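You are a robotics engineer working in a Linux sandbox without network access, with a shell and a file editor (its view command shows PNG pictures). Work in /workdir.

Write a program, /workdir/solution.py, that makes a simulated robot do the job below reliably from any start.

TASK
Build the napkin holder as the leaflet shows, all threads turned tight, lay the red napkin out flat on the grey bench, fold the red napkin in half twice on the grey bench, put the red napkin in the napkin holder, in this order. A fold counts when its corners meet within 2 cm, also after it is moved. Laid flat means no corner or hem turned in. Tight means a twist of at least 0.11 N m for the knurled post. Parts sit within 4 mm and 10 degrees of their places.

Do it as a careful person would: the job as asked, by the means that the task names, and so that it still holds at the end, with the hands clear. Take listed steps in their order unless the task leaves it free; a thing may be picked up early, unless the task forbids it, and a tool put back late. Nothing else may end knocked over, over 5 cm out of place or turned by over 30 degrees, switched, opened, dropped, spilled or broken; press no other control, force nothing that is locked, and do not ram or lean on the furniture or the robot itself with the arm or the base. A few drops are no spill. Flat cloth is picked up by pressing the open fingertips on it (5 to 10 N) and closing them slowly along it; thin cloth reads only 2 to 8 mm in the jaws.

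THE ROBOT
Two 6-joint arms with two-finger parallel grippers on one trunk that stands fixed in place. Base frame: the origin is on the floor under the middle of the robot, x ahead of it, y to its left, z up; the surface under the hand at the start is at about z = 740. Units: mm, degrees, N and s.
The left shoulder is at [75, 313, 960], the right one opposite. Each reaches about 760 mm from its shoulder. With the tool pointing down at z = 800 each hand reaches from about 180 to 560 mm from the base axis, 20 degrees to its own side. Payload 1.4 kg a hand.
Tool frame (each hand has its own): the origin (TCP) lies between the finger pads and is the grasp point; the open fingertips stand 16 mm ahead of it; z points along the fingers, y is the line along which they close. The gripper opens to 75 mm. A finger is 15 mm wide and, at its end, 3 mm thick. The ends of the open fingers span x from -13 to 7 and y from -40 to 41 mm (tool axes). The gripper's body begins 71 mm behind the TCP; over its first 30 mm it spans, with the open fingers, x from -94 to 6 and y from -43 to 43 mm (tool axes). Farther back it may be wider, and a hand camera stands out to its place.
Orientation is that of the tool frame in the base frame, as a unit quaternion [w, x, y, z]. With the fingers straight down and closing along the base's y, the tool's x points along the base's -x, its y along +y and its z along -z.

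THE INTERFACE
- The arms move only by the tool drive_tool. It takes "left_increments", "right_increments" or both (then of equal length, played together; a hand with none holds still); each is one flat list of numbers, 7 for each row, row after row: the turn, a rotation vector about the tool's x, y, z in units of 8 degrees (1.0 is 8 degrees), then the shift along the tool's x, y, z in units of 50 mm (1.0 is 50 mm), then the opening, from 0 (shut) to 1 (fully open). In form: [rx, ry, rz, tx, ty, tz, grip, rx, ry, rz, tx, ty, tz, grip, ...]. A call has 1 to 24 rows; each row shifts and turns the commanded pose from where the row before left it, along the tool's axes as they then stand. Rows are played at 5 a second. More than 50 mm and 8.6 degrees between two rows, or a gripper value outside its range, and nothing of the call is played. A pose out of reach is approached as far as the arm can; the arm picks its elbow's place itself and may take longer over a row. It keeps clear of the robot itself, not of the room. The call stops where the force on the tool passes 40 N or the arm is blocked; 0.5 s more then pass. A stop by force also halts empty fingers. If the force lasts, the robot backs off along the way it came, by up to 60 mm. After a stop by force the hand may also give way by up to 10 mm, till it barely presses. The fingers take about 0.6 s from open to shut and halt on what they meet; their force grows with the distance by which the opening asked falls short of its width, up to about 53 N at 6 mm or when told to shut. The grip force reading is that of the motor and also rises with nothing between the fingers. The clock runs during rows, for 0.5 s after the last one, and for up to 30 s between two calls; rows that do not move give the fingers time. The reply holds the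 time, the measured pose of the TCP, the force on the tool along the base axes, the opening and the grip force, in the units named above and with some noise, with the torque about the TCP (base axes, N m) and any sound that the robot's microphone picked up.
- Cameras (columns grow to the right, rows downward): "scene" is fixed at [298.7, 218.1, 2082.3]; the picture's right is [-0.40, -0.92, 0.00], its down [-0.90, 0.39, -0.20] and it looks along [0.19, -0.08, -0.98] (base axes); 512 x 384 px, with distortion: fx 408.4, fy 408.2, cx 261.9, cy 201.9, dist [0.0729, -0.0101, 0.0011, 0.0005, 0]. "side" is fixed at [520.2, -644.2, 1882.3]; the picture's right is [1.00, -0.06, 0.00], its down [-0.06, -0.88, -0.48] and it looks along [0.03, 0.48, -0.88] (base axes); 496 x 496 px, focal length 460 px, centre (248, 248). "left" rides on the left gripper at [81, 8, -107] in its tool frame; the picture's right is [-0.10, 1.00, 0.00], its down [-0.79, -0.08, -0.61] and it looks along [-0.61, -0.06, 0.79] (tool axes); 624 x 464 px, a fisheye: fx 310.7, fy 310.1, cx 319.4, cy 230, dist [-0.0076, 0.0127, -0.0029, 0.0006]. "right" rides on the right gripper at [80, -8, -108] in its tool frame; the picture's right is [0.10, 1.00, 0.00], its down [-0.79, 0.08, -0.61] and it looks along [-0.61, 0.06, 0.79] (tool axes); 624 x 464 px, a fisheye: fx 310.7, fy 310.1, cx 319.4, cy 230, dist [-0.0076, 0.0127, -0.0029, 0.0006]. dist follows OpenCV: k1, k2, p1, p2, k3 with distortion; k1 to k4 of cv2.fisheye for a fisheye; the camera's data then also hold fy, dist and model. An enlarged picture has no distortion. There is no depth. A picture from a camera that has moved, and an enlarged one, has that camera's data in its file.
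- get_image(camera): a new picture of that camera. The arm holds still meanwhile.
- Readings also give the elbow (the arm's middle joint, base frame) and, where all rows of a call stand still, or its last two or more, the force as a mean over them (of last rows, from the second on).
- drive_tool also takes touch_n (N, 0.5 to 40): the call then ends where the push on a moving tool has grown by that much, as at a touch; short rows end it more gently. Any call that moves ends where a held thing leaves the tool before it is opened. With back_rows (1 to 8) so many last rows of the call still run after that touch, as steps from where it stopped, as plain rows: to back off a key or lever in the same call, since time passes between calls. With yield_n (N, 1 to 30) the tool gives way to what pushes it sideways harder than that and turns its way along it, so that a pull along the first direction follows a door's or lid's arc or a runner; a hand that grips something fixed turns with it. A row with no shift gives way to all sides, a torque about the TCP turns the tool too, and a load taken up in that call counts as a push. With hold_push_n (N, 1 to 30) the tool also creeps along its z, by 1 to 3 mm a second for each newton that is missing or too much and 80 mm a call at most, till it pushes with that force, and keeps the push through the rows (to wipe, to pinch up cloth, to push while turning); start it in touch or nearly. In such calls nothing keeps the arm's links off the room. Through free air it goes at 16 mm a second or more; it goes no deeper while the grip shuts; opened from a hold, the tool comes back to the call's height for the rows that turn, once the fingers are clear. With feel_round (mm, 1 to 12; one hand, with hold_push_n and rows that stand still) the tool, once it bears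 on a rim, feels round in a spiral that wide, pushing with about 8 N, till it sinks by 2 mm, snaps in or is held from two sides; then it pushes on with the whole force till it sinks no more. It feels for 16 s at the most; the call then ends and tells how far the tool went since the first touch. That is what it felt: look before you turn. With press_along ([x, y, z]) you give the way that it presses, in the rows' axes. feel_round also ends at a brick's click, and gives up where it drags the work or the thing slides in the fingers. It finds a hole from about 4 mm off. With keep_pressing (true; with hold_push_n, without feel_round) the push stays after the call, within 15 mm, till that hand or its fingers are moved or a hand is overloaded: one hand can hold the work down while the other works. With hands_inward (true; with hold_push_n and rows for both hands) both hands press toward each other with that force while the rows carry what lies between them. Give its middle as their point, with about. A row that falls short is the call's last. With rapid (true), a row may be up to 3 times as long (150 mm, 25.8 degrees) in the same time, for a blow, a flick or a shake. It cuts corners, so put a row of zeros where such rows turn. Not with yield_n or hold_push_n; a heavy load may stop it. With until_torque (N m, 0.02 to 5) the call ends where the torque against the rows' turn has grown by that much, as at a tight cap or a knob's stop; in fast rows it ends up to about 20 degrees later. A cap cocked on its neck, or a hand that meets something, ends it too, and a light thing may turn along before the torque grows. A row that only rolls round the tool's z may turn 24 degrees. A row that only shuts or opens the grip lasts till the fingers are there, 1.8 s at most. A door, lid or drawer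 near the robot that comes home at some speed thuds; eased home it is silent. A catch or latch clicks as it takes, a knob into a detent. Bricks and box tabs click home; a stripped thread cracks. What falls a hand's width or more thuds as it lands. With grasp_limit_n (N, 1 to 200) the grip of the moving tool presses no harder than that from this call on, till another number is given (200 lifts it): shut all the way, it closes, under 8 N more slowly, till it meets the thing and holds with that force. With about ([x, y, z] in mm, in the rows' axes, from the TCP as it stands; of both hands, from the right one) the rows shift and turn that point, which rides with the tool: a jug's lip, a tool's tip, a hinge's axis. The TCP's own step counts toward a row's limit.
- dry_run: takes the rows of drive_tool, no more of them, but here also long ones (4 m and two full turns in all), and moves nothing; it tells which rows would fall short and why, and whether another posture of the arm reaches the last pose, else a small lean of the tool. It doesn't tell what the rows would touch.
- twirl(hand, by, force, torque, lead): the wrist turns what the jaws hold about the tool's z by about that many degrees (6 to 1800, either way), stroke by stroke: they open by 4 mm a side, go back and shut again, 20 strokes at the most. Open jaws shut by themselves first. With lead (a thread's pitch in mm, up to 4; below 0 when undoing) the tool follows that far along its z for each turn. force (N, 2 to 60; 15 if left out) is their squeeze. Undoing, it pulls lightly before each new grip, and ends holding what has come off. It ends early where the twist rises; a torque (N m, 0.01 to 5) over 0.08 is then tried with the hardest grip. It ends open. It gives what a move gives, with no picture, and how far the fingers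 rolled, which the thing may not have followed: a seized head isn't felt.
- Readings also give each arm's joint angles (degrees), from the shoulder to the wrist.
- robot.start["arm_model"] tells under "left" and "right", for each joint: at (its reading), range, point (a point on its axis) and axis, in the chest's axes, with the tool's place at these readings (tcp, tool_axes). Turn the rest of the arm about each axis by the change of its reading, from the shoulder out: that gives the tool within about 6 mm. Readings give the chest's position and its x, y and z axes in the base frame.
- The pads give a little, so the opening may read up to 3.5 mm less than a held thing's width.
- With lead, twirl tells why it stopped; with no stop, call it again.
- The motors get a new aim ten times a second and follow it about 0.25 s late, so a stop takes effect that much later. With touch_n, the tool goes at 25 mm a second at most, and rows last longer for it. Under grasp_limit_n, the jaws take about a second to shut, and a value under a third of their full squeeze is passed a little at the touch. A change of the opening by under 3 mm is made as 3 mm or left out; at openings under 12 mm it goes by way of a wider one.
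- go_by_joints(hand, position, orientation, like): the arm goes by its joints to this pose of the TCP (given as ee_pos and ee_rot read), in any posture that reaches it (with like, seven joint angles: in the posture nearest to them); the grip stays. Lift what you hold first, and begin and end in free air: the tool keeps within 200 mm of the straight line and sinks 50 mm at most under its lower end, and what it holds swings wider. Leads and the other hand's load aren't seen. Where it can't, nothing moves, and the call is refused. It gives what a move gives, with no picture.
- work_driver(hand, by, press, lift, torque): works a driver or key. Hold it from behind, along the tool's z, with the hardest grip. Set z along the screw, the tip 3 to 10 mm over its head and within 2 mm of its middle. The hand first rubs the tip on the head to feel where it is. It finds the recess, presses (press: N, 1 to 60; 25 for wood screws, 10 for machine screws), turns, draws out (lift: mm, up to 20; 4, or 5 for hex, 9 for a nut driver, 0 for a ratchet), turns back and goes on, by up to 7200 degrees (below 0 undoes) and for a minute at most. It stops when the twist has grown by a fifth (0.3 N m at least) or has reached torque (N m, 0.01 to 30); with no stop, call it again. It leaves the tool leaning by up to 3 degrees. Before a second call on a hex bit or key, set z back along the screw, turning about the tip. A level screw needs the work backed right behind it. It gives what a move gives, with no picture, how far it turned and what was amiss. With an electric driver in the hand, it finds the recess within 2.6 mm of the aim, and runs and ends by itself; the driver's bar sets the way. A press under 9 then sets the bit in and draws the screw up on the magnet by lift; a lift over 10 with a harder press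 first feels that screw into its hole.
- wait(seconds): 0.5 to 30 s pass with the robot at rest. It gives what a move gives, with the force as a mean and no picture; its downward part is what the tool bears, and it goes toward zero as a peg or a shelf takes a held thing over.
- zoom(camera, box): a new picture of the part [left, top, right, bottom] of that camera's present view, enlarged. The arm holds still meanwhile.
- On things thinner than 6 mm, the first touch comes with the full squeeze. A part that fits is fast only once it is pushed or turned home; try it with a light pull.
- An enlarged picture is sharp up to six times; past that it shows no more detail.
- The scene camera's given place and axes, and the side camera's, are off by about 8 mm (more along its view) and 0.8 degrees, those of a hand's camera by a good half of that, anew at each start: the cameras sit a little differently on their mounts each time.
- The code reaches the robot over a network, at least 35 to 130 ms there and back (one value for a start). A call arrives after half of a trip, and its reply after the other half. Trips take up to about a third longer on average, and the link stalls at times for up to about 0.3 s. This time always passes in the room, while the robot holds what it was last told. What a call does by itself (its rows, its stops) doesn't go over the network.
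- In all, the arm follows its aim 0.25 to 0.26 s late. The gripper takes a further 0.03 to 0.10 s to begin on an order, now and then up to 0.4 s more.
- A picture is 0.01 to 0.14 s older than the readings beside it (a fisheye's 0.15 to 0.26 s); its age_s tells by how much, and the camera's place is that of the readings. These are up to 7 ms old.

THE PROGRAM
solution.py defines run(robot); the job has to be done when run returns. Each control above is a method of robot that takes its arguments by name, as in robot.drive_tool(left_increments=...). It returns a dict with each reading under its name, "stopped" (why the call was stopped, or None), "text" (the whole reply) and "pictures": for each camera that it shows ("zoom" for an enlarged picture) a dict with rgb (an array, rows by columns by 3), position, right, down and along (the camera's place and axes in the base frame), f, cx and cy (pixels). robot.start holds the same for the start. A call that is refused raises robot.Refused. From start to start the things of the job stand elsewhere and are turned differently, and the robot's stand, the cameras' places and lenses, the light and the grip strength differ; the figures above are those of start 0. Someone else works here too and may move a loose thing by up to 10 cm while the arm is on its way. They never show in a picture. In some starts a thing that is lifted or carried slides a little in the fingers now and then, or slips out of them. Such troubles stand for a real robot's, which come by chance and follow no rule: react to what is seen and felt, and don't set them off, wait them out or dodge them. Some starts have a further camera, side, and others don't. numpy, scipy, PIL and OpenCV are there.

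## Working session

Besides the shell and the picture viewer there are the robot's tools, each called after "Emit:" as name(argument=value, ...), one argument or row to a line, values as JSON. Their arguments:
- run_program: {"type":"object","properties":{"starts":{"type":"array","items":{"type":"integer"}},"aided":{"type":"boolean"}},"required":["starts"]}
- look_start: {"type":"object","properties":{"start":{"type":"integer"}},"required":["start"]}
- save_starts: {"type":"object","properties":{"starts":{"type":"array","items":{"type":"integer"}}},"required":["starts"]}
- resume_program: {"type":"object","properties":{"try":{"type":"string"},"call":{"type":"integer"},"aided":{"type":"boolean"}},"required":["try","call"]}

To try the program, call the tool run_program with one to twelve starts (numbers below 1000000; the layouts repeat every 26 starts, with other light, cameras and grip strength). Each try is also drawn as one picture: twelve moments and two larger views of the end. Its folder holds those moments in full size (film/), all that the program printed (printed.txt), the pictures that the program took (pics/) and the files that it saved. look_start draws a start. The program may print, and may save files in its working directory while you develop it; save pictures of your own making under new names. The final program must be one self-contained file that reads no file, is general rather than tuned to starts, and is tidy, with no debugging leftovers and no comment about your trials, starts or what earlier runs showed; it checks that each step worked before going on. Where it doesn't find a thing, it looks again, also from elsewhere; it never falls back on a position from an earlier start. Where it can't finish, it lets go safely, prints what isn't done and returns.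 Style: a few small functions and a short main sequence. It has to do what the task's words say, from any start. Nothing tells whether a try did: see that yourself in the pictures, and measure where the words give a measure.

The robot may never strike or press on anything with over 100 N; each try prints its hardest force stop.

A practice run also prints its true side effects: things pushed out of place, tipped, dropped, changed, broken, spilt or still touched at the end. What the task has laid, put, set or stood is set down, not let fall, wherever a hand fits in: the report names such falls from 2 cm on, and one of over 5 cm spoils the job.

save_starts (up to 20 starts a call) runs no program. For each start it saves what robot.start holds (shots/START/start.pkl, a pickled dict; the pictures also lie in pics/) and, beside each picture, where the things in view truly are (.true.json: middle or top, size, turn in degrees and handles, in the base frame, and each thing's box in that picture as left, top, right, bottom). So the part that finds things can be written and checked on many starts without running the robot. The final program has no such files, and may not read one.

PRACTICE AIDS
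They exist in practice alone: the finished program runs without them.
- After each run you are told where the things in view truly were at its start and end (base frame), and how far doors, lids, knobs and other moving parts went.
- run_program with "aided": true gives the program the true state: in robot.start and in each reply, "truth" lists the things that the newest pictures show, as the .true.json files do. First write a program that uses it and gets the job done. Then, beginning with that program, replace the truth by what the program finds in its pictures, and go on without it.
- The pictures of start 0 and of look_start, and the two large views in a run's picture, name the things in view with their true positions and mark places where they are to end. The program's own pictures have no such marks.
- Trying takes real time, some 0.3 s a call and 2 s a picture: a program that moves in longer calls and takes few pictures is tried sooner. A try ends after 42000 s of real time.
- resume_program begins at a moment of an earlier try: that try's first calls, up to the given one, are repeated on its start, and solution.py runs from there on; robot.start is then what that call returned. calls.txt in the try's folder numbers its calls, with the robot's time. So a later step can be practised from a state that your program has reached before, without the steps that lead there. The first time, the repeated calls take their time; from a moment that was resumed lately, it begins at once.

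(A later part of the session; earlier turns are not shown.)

View /workdir/a.png

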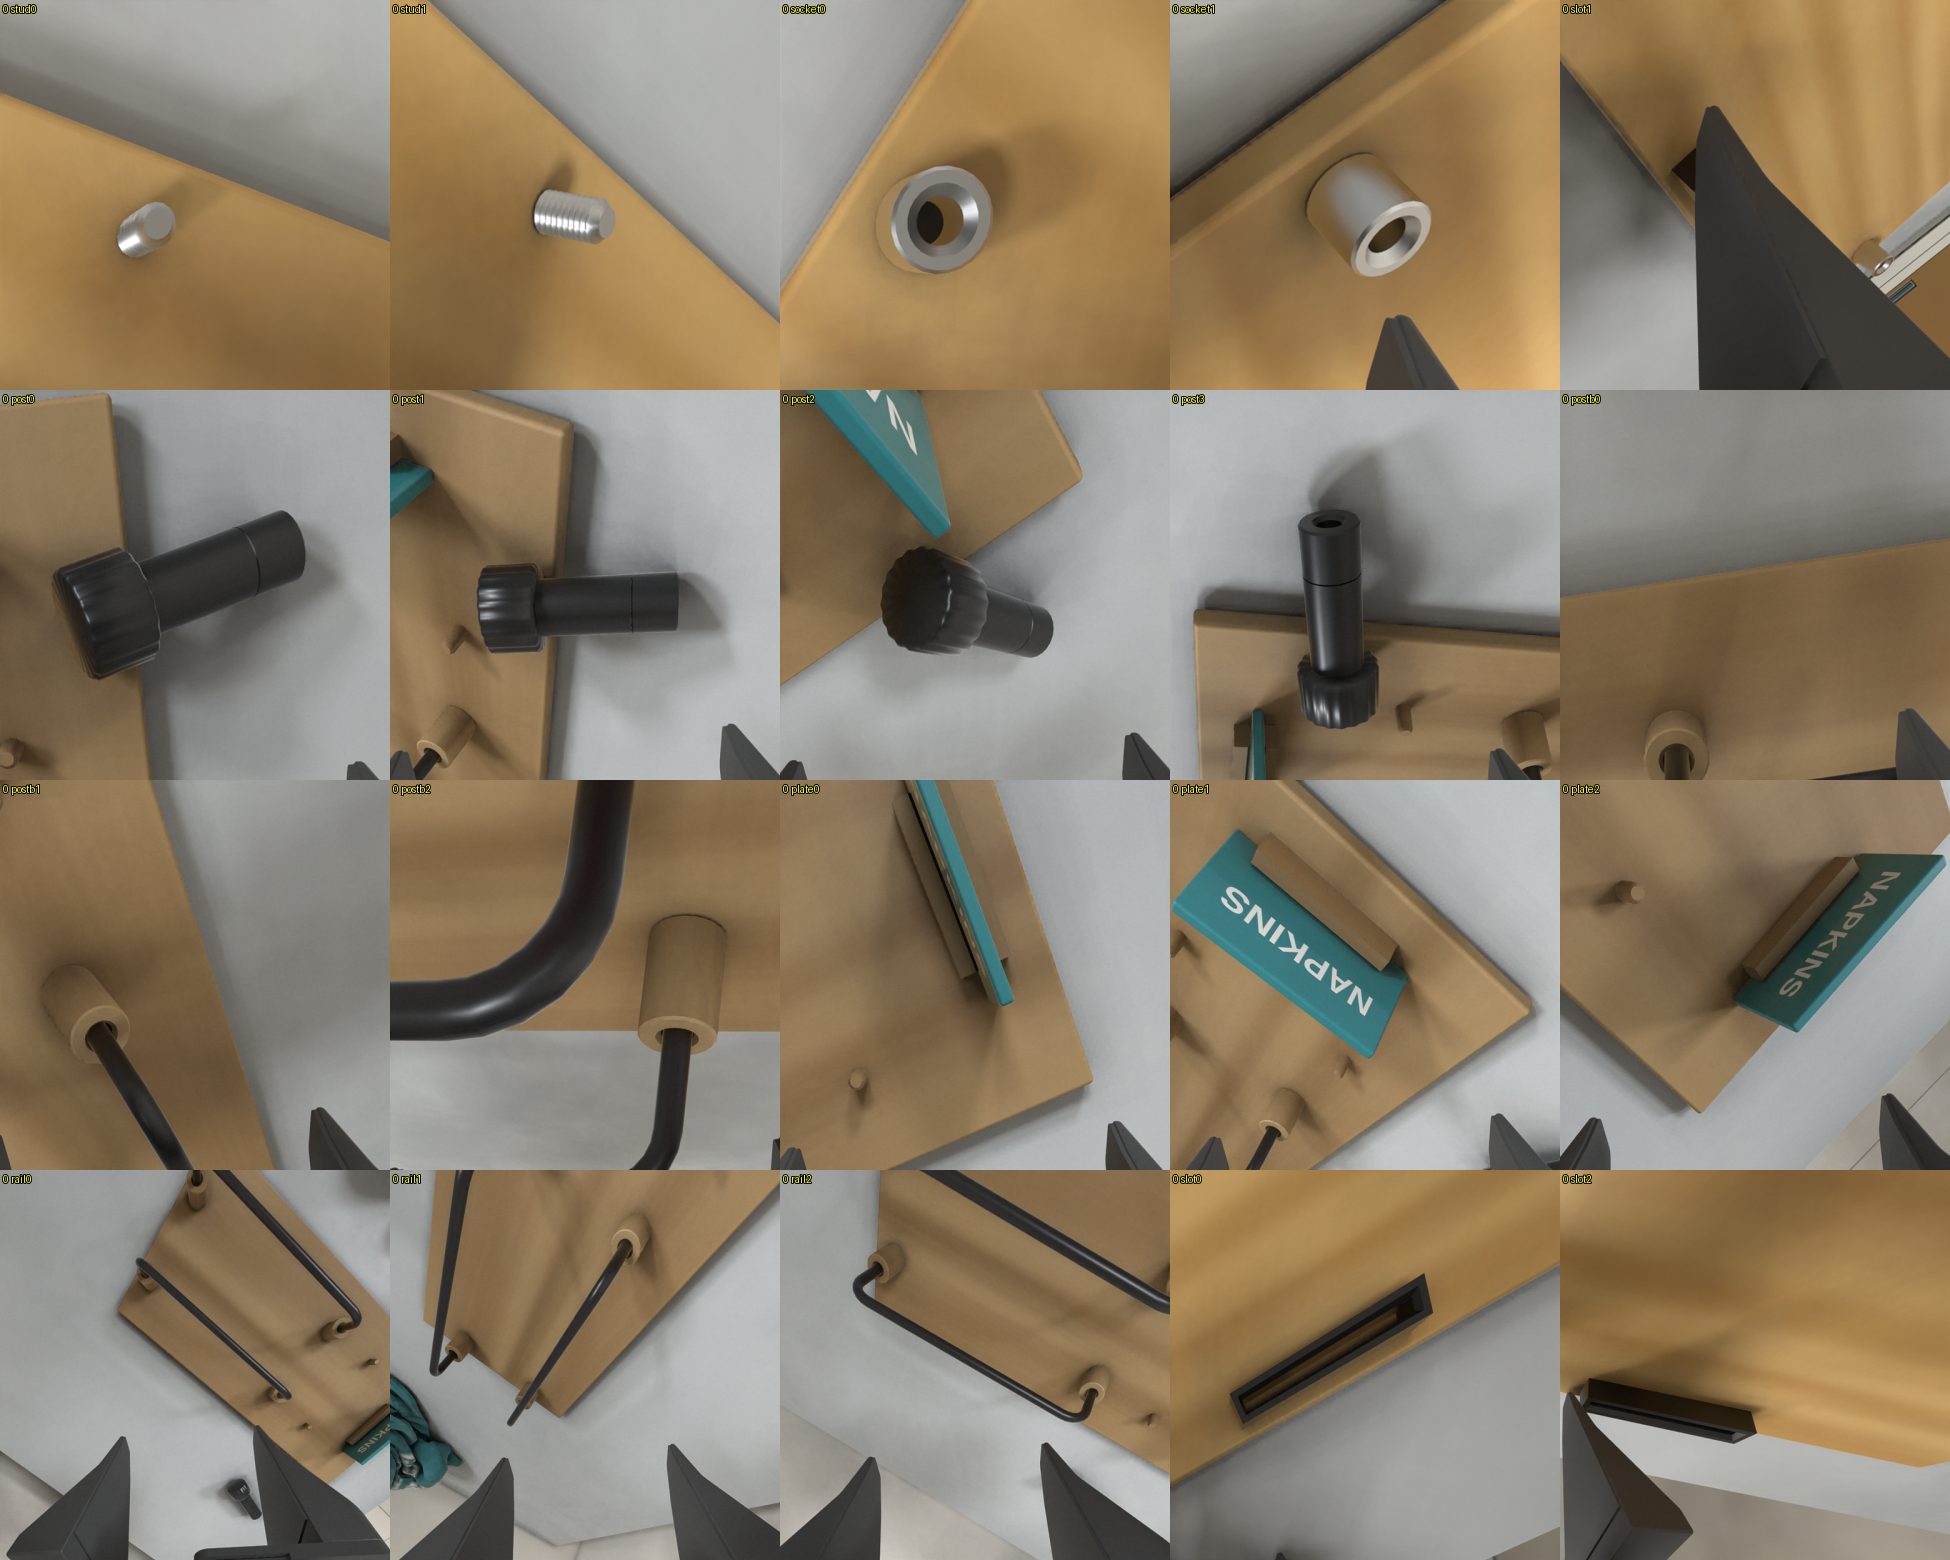

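```bash
cd /workdir; cat > dev/t1.py <<'E'
from layouts import *
for i in range(26):
    T=layout(i); g=lambda n,k='centre': [t for t in T.get(n,[]) if k in t]
    h=g('napkin holder')[0]; b=g('rail board'); 
    B=flat_pose(*b[0]['centre'][:2],b[0]['yaw']) if b else None
    s=''
    for p in g('knurled post'):
        c=np.array(p['centre']); s+=f" | {c.astype(int).tolist()} r{norm(c[:2]-(60,300)):.0f} y{p['yaw']:.0f} t{p['tilt']}"+(f" B{carry(inv(B),c)[:2].round().astype(int).tolist()}" if b else '')
    H=flat_pose(*h['centre'][:2],h['yaw']); rr=lambda P:[int(norm(carry(H,p)[:2]-(60,-300))) for p in P]
    print(i,'H',h['centre'][:2],h['yaw'],'studs',rr([(-60,131,0),(60,131,0)]),'rails',rr([(-131,0,0),(131,0,0)]),'slot',rr([(0,-130,0)]),'B',b and (b[0]['centre'][:2],b[0]['yaw']),s)
E
python3 dev/t1.py | sed 's/\.0//g'
```

```text
0 H [537, -248] -5 studs [467, 576] rails [352, 608] slot [472] B ([476, 418], -74)  | [588, 343, 751] r530 y-77 t84 B[103, 87] | [347, 472, 757] r335 y119 t71 B[-87, -109]
1 H [490, -264] 151 studs [432, 317] rails [545, 330] slot [515] B ([417, 396], -98)  | [364, 348, 760] r308 y-4 t84 B[55, -46] | [311, 574, 751] r372 y-22 t84 B[-162, -130]
2 H [501, -301] -152 studs [562, 472] rails [559, 331] slot [396] B ([453, 439], -69)  | [388, 492, 757] r380 y-115 t101 B[-73, -42] | [673, 387, 751] r619 y4 t83 B[127, 187]
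3 H [508, -368] 42 studs [315, 410] rails [383, 545] slot [559] B ([465, 361], -103)  | [647, 407, 751] r597 y43 t83 B[-86, 167] | [386, 378, 760] r335 y-58 t83 B[1, -81] | [386, 378, 760] r335 y-58 t83 B[1, -81]
4 H [493, -431] -65 studs [526, 591] rails [377, 548] slot [365] B ([442, 340], -82)  | [305, 249, 757] r250 y-168 t101 B[71, -148] | [445, 208, 751] r396 y-136 t83 B[131, -15] | [445, 208, 751] r396 y-136 t83 B[131, -15]
5 H [574, -336] 9 studs [442, 562] rails [388, 643] slot [559] B ([478, 413], -91)  | [640, 336, 757] r581 y-41 t71 B[74, 163] | [488, 532, 751] r487 y-94 t83 B[-119, 8]
6 H [403, -390] -173 studs [469, 375] rails [478, 237] slot [329] B ([411, 322], -68)  | [372, 245, 760] r317 y-41 t83 B[57, -65] | [231, 359, 751] r181 y111 t84 B[-102, -153]
7 H [378, -262] -8 studs [328, 426] rails [196, 448] slot [313] B ([432, 402], -99)  | [431, 280, 751] r372 y63 t83 B[121, 18] | [402, 241, 751] r347 y-81 t83 B[164, -4] | [431, 280, 751] r372 y63 t83 B[121, 18]
8 H [523, -342] 75 studs [327, 355] rails [461, 504] slot [593] B ([415, 446], -104)  | [356, 544, 756] r384 y10 t98 B[-81, -81] | [406, 316, 751] r346 y87 t83 B[128, 23]
9 H [418, -387] 17 studs [263, 381] rails [264, 485] slot [448] B ([433, 331], -106)  | [395, 349, 760] r339 y24 t83 B[-7, -41] | [515, 385, 758] r463 y97 t101 B[-75, 64]
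10 H [385, -357] -92 studs [458, 469] rails [337, 371] slot [202] B ([438, 332], -79)  | [399, 236, 757] r345 y-136 t71 B[87, -57] | [513, 241, 751] r457 y-82 t84 B[104, 56] | [399, 236, 757] r345 y-136 t71 B[87, -57]
11 H [503, -443] 88 studs [368, 323] rails [516, 447] slot [591] B ([542, 301], -110)  | [527, 320, 760] r467 y72 t83 B[-13, -21] | [341, 263, 751] r283 y38 t83 B[104, -176]
12 H [445, -282] 172 studs [442, 324] rails [514, 257] slot [428] B ([440, 399], -80)  | [474, 325, 757] r415 y-40 t99 B[79, 21] | [360, 364, 760] r307 y-10 t83 B[21, -85]
13 H [520, -267] 100 studs [344, 327] rails [492, 466] slot [590] B ([483, 373], -75)  | [559, 469, 758] r527 y120 t101 B[-73, 98] | [415, 379, 760] r364 y112 t84 B[-23, -64]
14 H [437, -298] -122 studs [520, 471] rails [460, 326] slot [276] B ([412, 406], -92)  | [289, 495, 757] r301 y114 t71 B[-85, -126] | [457, 323, 757] r398 y-28 t71 B[81, 48]
15 H [527, -359] 10 studs [389, 509] rails [347, 597] slot [524] B ([461, 292], -87)  | [370, 302, 760] r310 y-138 t83 B[-15, -90] | [531, 365, 760] r475 y108 t83 B[-69, 74]
16 H [538, -457] 99 studs [429, 359] rails [574, 458] slot [621] B ([490, 302], -88)  | [608, 300, 760] r548 y-59 t83 B[6, 118] | [441, 125, 751] r419 y-63 t84 B[175, -55]
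17 H [461, -195] 15 studs [377, 491] rails [283, 545] slot [435] B ([378, 471], -92)  | [270, 379, 754] r224 y39 t95 B[96, -105] | [377, 469, 760] r359 y-175 t83 B[2, -1]
18 H [173, -632] -51 studs [269, 389] rails [232, 475] slot [413] B []  | [581, -189, 757] r715 y-141 t70 | [673, -49, 757] r705 y76 t71 | [581, -189, 757] r715 y-141 t70
19 H [399, -265] 2 studs [319, 428] rails [210, 471] slot [356] B ([344, 424], -84)  | [298, 352, 760] r244 y-40 t84 B[67, -53] | [180, 363, 751] r136 y176 t84 B[44, -169]
20 H [451, -466] -122 studs [564, 550] rails [463, 424] slot [297] B ([397, 324], -108)  | [276, 273, 757] r218 y-168 t71 B[86, -99] | [346, 338, 760] r289 y-74 t83 B[2, -53]
21 H [452, -365] -25 studs [400, 502] rails [273, 524] slot [383] B ([347, 300], -82)  | [342, 221, 757] r293 y-28 t99 B[78, -16] | [401, 136, 751] r378 y-104 t83 B[170, 31]
22 H [478, -291] -147 studs [543, 458] rails [533, 314] slot [366] B ([500, 384], -83)  | [367, 436, 760] r336 y-142 t84 B[-68, -126] | [434, 427, 760] r395 y92 t83 B[-51, -60]
23 H [394, -268] -168 studs [428, 321] rails [465, 205] slot [345] B ([372, 386], -84)  | [326, 377, 760] r277 y-78 t83 B[4, -47] | [230, 454, 757] r229 y128 t71 B[-82, -134]
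24 H [486, -257] -97 studs [569, 549] rails [474, 419] slot [302] B ([483, 488], -79)  | [359, 379, 757] r309 y-148 t71 B[83, -143] | [506, 401, 755] r457 y0 t96 B[90, 6]
25 H [522, -330] 104 studs [369, 320] rails [518, 441] slot [588] B ([499, 403], -93)  | [398, 469, 760] r378 y-95 t83 B[-61, -104] | [517, 316, 757] r457 y-33 t71 B[86, 23]
```

```bash
cd /workdir; cat > dev/dims.py <<'E'
from util import *
run='008_start0'; room,_=loadck(run,59); H,B=room.holder,room.board
print(at(H),at(B)); d=at(B)-[476,418,740]
def K(n): return kept(run,n)
def post(P): return [Solid(rod((0,0,0),(0,0,P[0]-P[1]),P[2]),'dark'),Solid(np.r_[rod((0,0,P[0]-P[1]),(0,0,P[0]-P[4]),P[3]),rod((0,0,P[0]-P[4]),(0,0,P[0]),P[3]-P[4])],'dark')]
def rail(P):
    h,top,R,r=P; a=np.radians(np.linspace(0,90,5)); half=np.r_[[[0,h,0]],np.c_[0*a,h-R+R*np.cos(a),top-R+R*np.sin(a)]]; line=np.r_[half,half[::-1]*[1,-1,1]]
    return [Solid(rod(p,q,r,10),'dark') for p,q in zip(line,line[1:])]
def plate(P): return [Solid(box((-P[0],P[0]),(-P[1],P[1]),(0,P[2])),'teal')]
ims=[]
def multi(names,fn,P,sig,body,screens=(),reaches=WIDE_SEARCH,cs=(1.5,0.3)):
    cams=[Unknown(K(n).pose,*cs) for n in names]
    S=[Sight(K(n),[c],[body],fn(P),screens) for n,c in zip(names,cams)]
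    print(fit(S,[body]+cams,reaches))
    for it in range(2):
        P=refine_shape(P,sig,[([body]+cams,[(s,fn) for s in S])],2)
        for s in S: s.solids=fn(P)
        print(fit(S,[body]+cams,(8,4,2)))
    ims.extend(cv2.resize(draw([s]),(420,312),interpolation=cv2.INTER_AREA) for s in S); return body.value
# post: init from truth
c=d+[347,472,757]; ax=np.array([np.cos(np.radians(119+180)),np.sin(np.radians(119+180)),0.33]); best=None
g=frame(c-28*unit(ax),ax,Z)
T=multi(['post0','post1','post2','post3'],post,np.array([56,17,8,12.5,1.5]),np.array([.1,3,1,1,1]),Unknown(g,8,[20,20,0]),reaches=(90,70)+WIDE_SEARCH); print(carry(T,(0,0,28))-d,T[:3,2])
for x in (35,):
    T=multi(['rail0','rail1','rail2'],rail,np.array([81,56,11,3.]),np.array([.3,.1,4,.5]),Unknown(B@shift(x,59,9),3,4),screens=[([B],BOARD[1:])],reaches=WIDE_SEARCH[2:]); print(untwist(inv(B)@T))
T=multi(['plate0','plate1','plate2'],plate,np.array([35,2,40.]),np.array([.3,.5,1]),Unknown(B@shift(0,-128,9),4,5),screens=[([B],[Solid(box((-25,25),(-135,-121),(9,22)))])]); print(untwist(inv(B)@T))
mont(ims,'/workdir/a.png',4,1,[str(i) for i in range(len(ims))])
E
python3 dev/dims.py
```

```text
[ 526.07 -245.56  740.  ] [462.83 425.45 740.  ]
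0.8646616541353384
med 0.5710740120346398 [55.98 16.69  7.82 12.37  0.85]
med 0.37395729426068364 [55.96 16.58  7.79 12.36  0.61]
0.8703241895261845
med 0.29620453846192174 [55.93 16.18  7.77 12.35  0.51]
med 0.2636209716682828 [55.93 16.15  7.77 12.35  0.43]
0.8679950186799502
[344.63 471.65 757.89] [ 0.45 -0.84  0.31]
0.8585365853658536
med 0.33388603904497155 [80.94 55.99 10.4   2.88]
med 0.09191481712341612 [80.92 56.   10.29  2.86]
0.8588807785888077
med 0.0762383322377379 [80.85 55.99  9.36  2.86]
med 0.08543371327687735 [80.84 55.99  9.49  2.86]
0.8519417475728155
[ 35.62  57.68   8.65  -0.42   1.18 -12.4 ]
0.21052631578947367
med 0.11555165186185284 [35.    1.71 39.76]
med 0.06989264779587898 [35.    1.69 39.75]
0.21428571428571427
med 0.10742346804721567 [35.    1.61 39.54]
med 0.07118938326502525 [35.    1.61 39.52]
0.21025641025641026
[  -0.37 -130.48    7.35   -2.02    4.76   -7.48]
```

View /workdir/a.png

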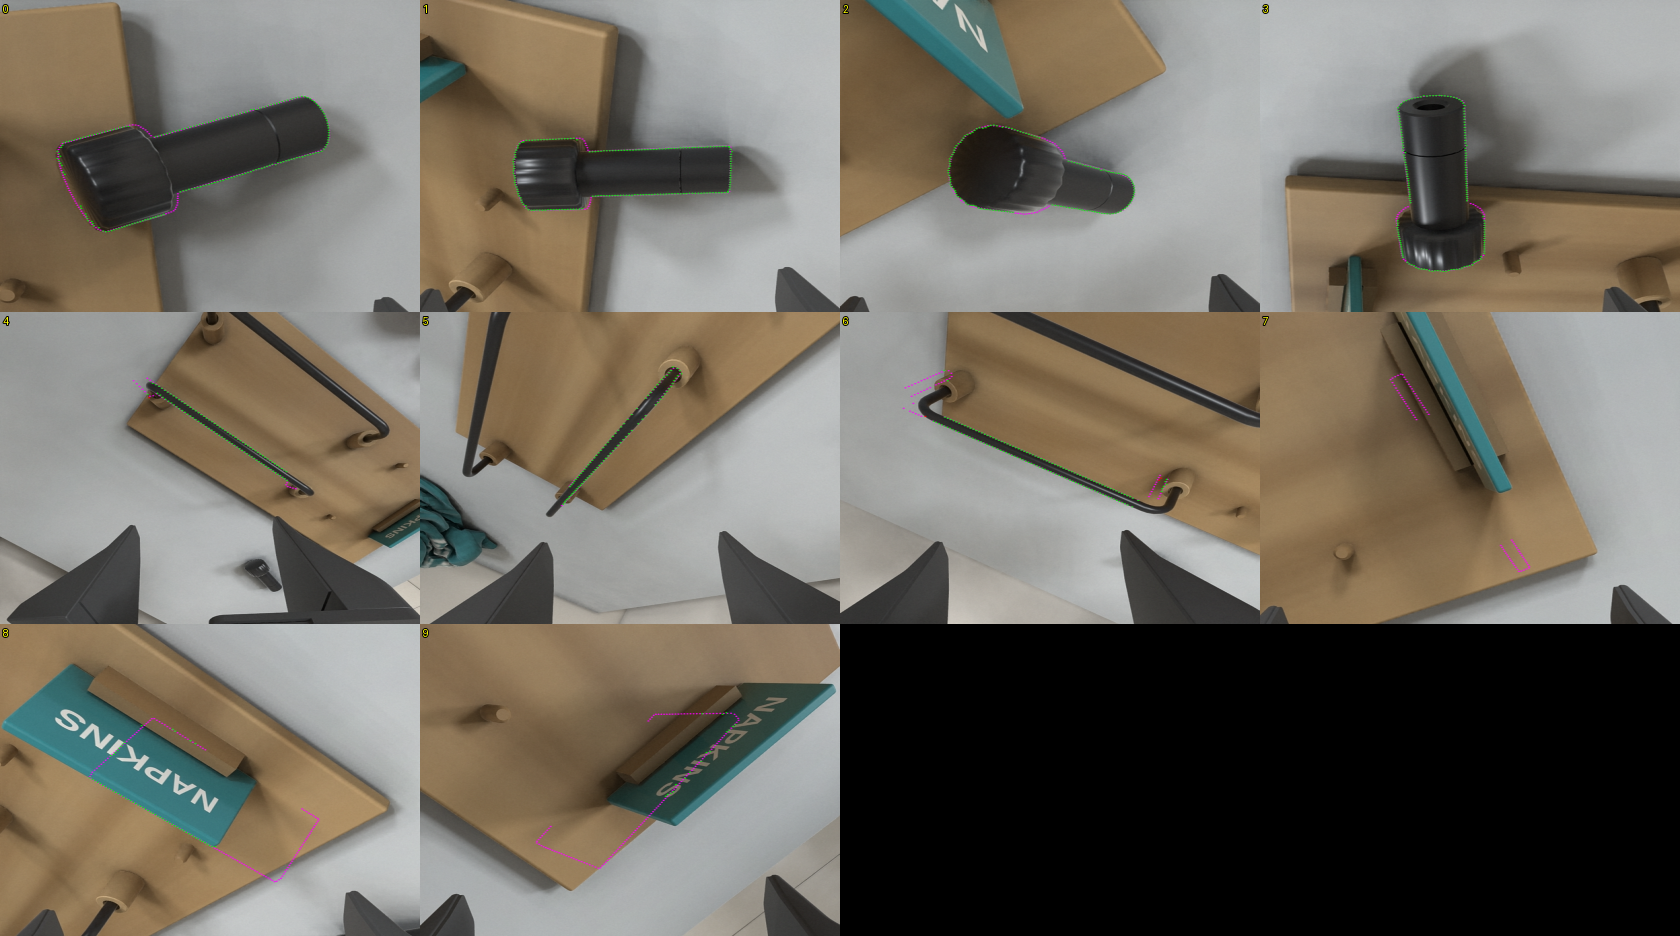

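```bash
cd /workdir; python3 - <<'E'
s=open('/workdir/dev/dims.py').read()
s=s.replace("np.array([56,17,8,12.5,1.5])","np.array([56,14,7.8,12.3,1.0])")
s=s.replace("for x in (35,):","""b=Unknown(B,[20,20,.5],[.1,.1,15]); print('board',fit([Sight(K(n),[K(n).pose],[b],BOARD,[([K(n).tool],gripper(75))]) for n in ('rail0w','rail1w','rail2w','plate1w')],[b],WIDE_SEARCH)); print(untwist(inv(B)@b.value)); B=b.value
for x in (35,):""")
s=s.replace("mont(ims","""def stud(P): return [Solid(np.r_[rod((0,0,8),(0,0,P[0]-P[2]),P[1]),rod((0,0,P[0]-P[2]),(0,0,P[0]),P[1]-P[2])],'metal')]
T=multi(['stud0','stud1','stud2'],stud,np.array([18.,3,1]),np.array([4,.5,.5]),Unknown(H@shift(-60,131),[3,3,2],0),reaches=(90,70)+WIDE_SEARCH,cs=(1,.2)); print(untwist(inv(H)@T))
def slot(P): return [Solid(box((-P[0],P[0]),(-P[1],P[1]),(8,P[2])),'dark')]
T=multi(['slot0','slot2'],slot,np.array([39.,6,21]),np.array([2,1,3]),Unknown(H@shift(0,-130.5),[3,3,1],0),reaches=WIDE_SEARCH,cs=(1,.2)); print(untwist(inv(H)@T))
mont(ims""")
open('/workdir/dev/dims.py','w').write(s)
E
python3 dev/dims.py | grep -v ^0
```

```text
[ 526.07 -245.56  740.  ] [462.83 425.45 740.  ]
med 0.3536733432758997 [55.95 14.01  7.76 12.33  0.73]
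med 0.30305295820089695 [55.96 13.98  7.77 12.36  0.52]
med 0.2958301687533221 [55.91 14.02  7.78 12.37  0.36]
med 0.282744281388683 [55.92 14.02  7.79 12.39  0.26]
[344.65 471.78 757.38] [ 0.45 -0.84  0.31]
board 0.12828947368421054
[ -6.48  -2.32   0.04  -0.03  -0.   -10.17]
med 0.4025032505017298 [81.02 56.   13.51  2.83]
med 0.07867233388471376 [81.02 56.   13.58  2.83]
med 0.06246588069079524 [81.   56.   13.88  2.83]
med 0.06354298021896758 [80.98 56.   14.04  2.84]
[32.91 57.05  9.55 -0.45 -0.67 -2.28]
med 0.19474290028932723 [35.    2.18 39.16]
med 0.11507769977681086 [35.    2.2  39.05]
med 0.1585888412099718 [35.    2.11 38.6 ]
med 0.11469134595535611 [35.    2.06 38.57]
[   0.24 -130.13   11.79   -1.45   -1.07   -2.69]
med 0.1326952076331333 [18.12  3.01  1.  ]
med 0.10505138693294583 [18.13  3.01  1.  ]
med 0.12824826646997914 [18.18  3.01  0.99]
med 0.09101138465077459 [18.19  3.01  1.  ]
[-62.59 129.86   2.49  -0.     0.    -0.  ]
med 0.888332867255444 [38.99  6.22 20.15]
med 0.3605818525679617 [38.9   6.36 19.75]
med 0.7431887635077666 [38.61  6.41 19.46]
med 0.22281552689342604 [38.56  6.37 19.47]
[   2.11 -135.53    2.2     0.      0.      0.  ]
```

View /workdir/a.png

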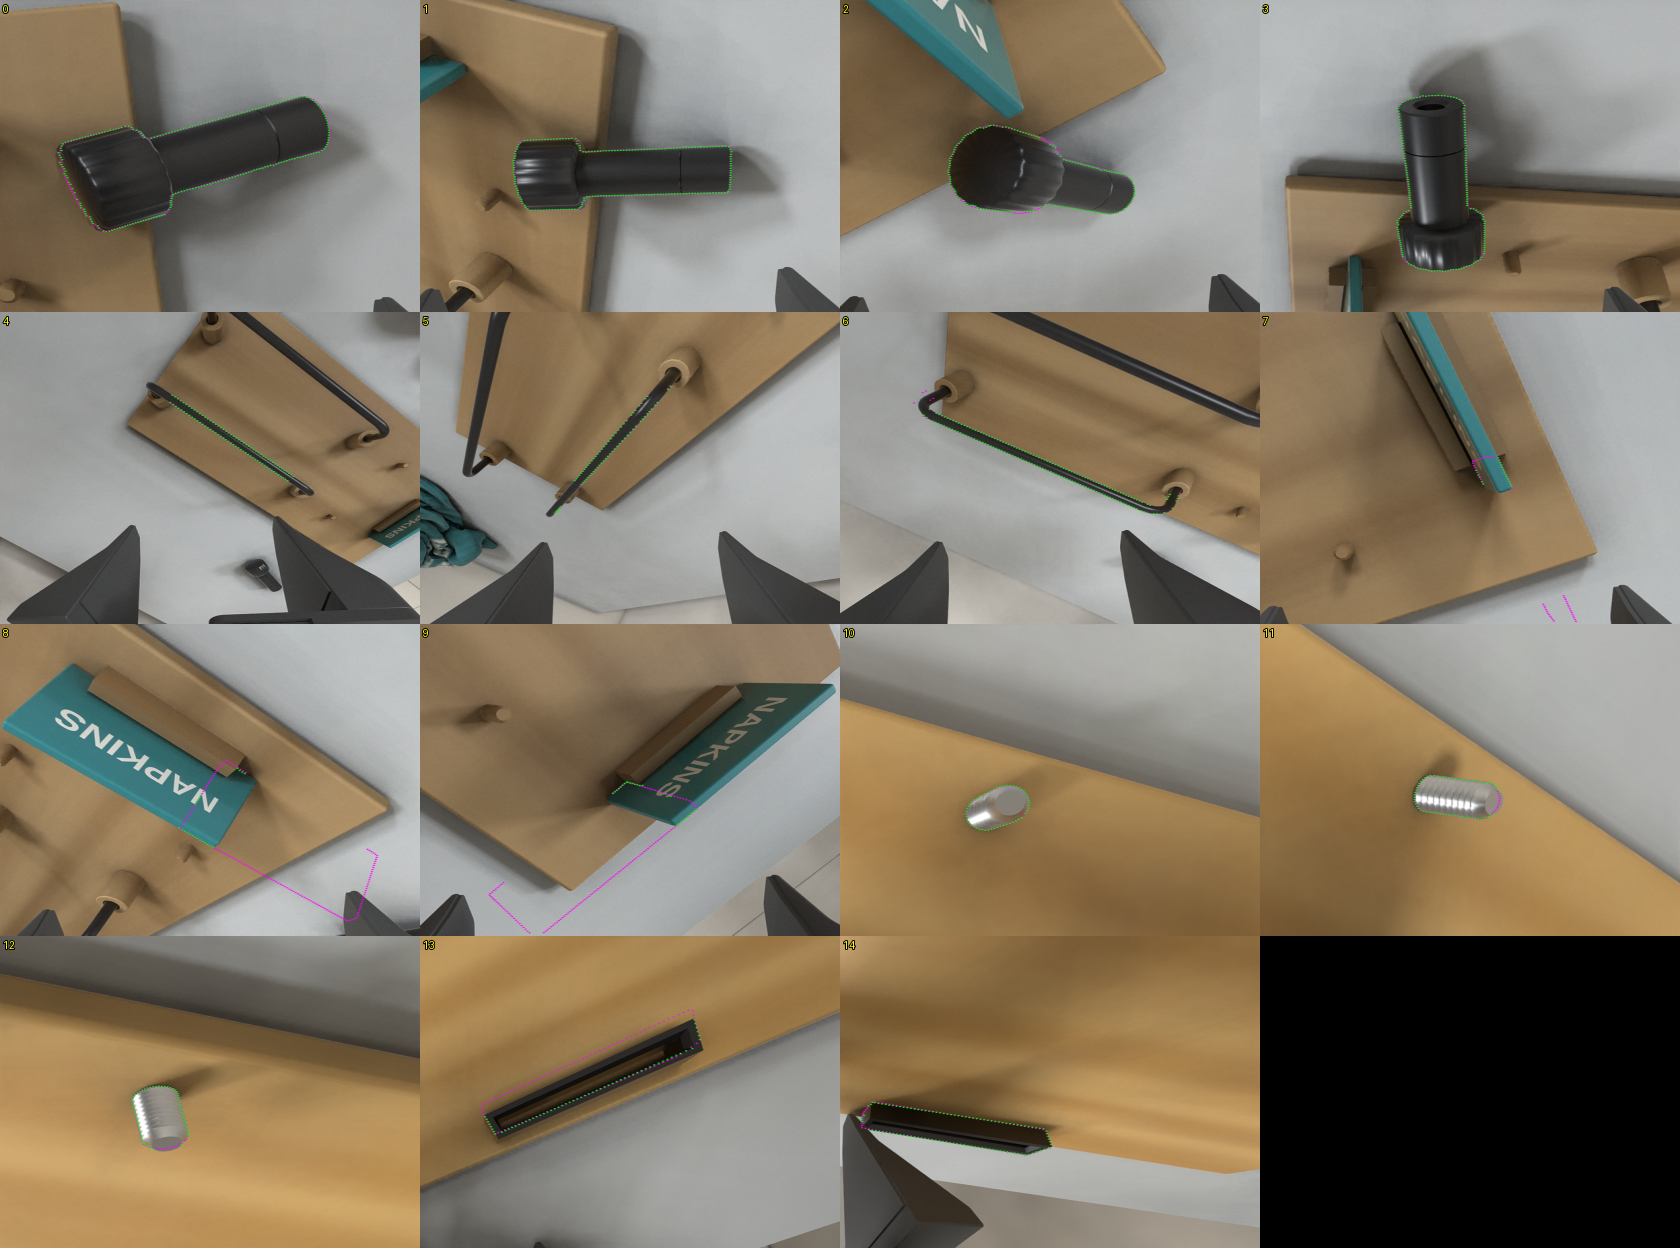

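```bash
cd /workdir
cat > dev/clut.py <<'E'
from layouts import *
ims=[];lab=[]
for i in range(26):
    v=View(shot(i)['pictures']['scene']); T=layout(i); b=[t for t in T['grey bench']][0]; bench=flat_pose(*b['top'][:2],b['yaw']+90)
    P=Plan(v,742,(100,-750),(1150,750),5.0); red,yellow,light=bench_colours(P,bench)
    on=within(P.points,bench,BENCH_SIZE/2-25)&P.seen
    rough=ndimage.maximum_filter(light,3)-ndimage.minimum_filter(light,3)
    m=np.uint8(on&((np.hypot(red,yellow)>0.2)|(rough>0.22)))
    m=cv2.morphologyEx(cv2.morphologyEx(m,cv2.MORPH_CLOSE,disc(2)),cv2.MORPH_OPEN,disc(1))
    im=P.rgb.copy(); cv2.drawContours(im,cv2.findContours(m,cv2.RETR_EXTERNAL,cv2.CHAIN_APPROX_NONE)[0],-1,(255,0,255),1)
    ims.append(im[::-1,::-1].copy()); lab.append(f'{i} {at(v.pose).round().astype(int).tolist()}')
mont(ims,'/workdir/a.png',6,1,lab)
E
python3 dev/clut.py
```

```text
(no output)
```

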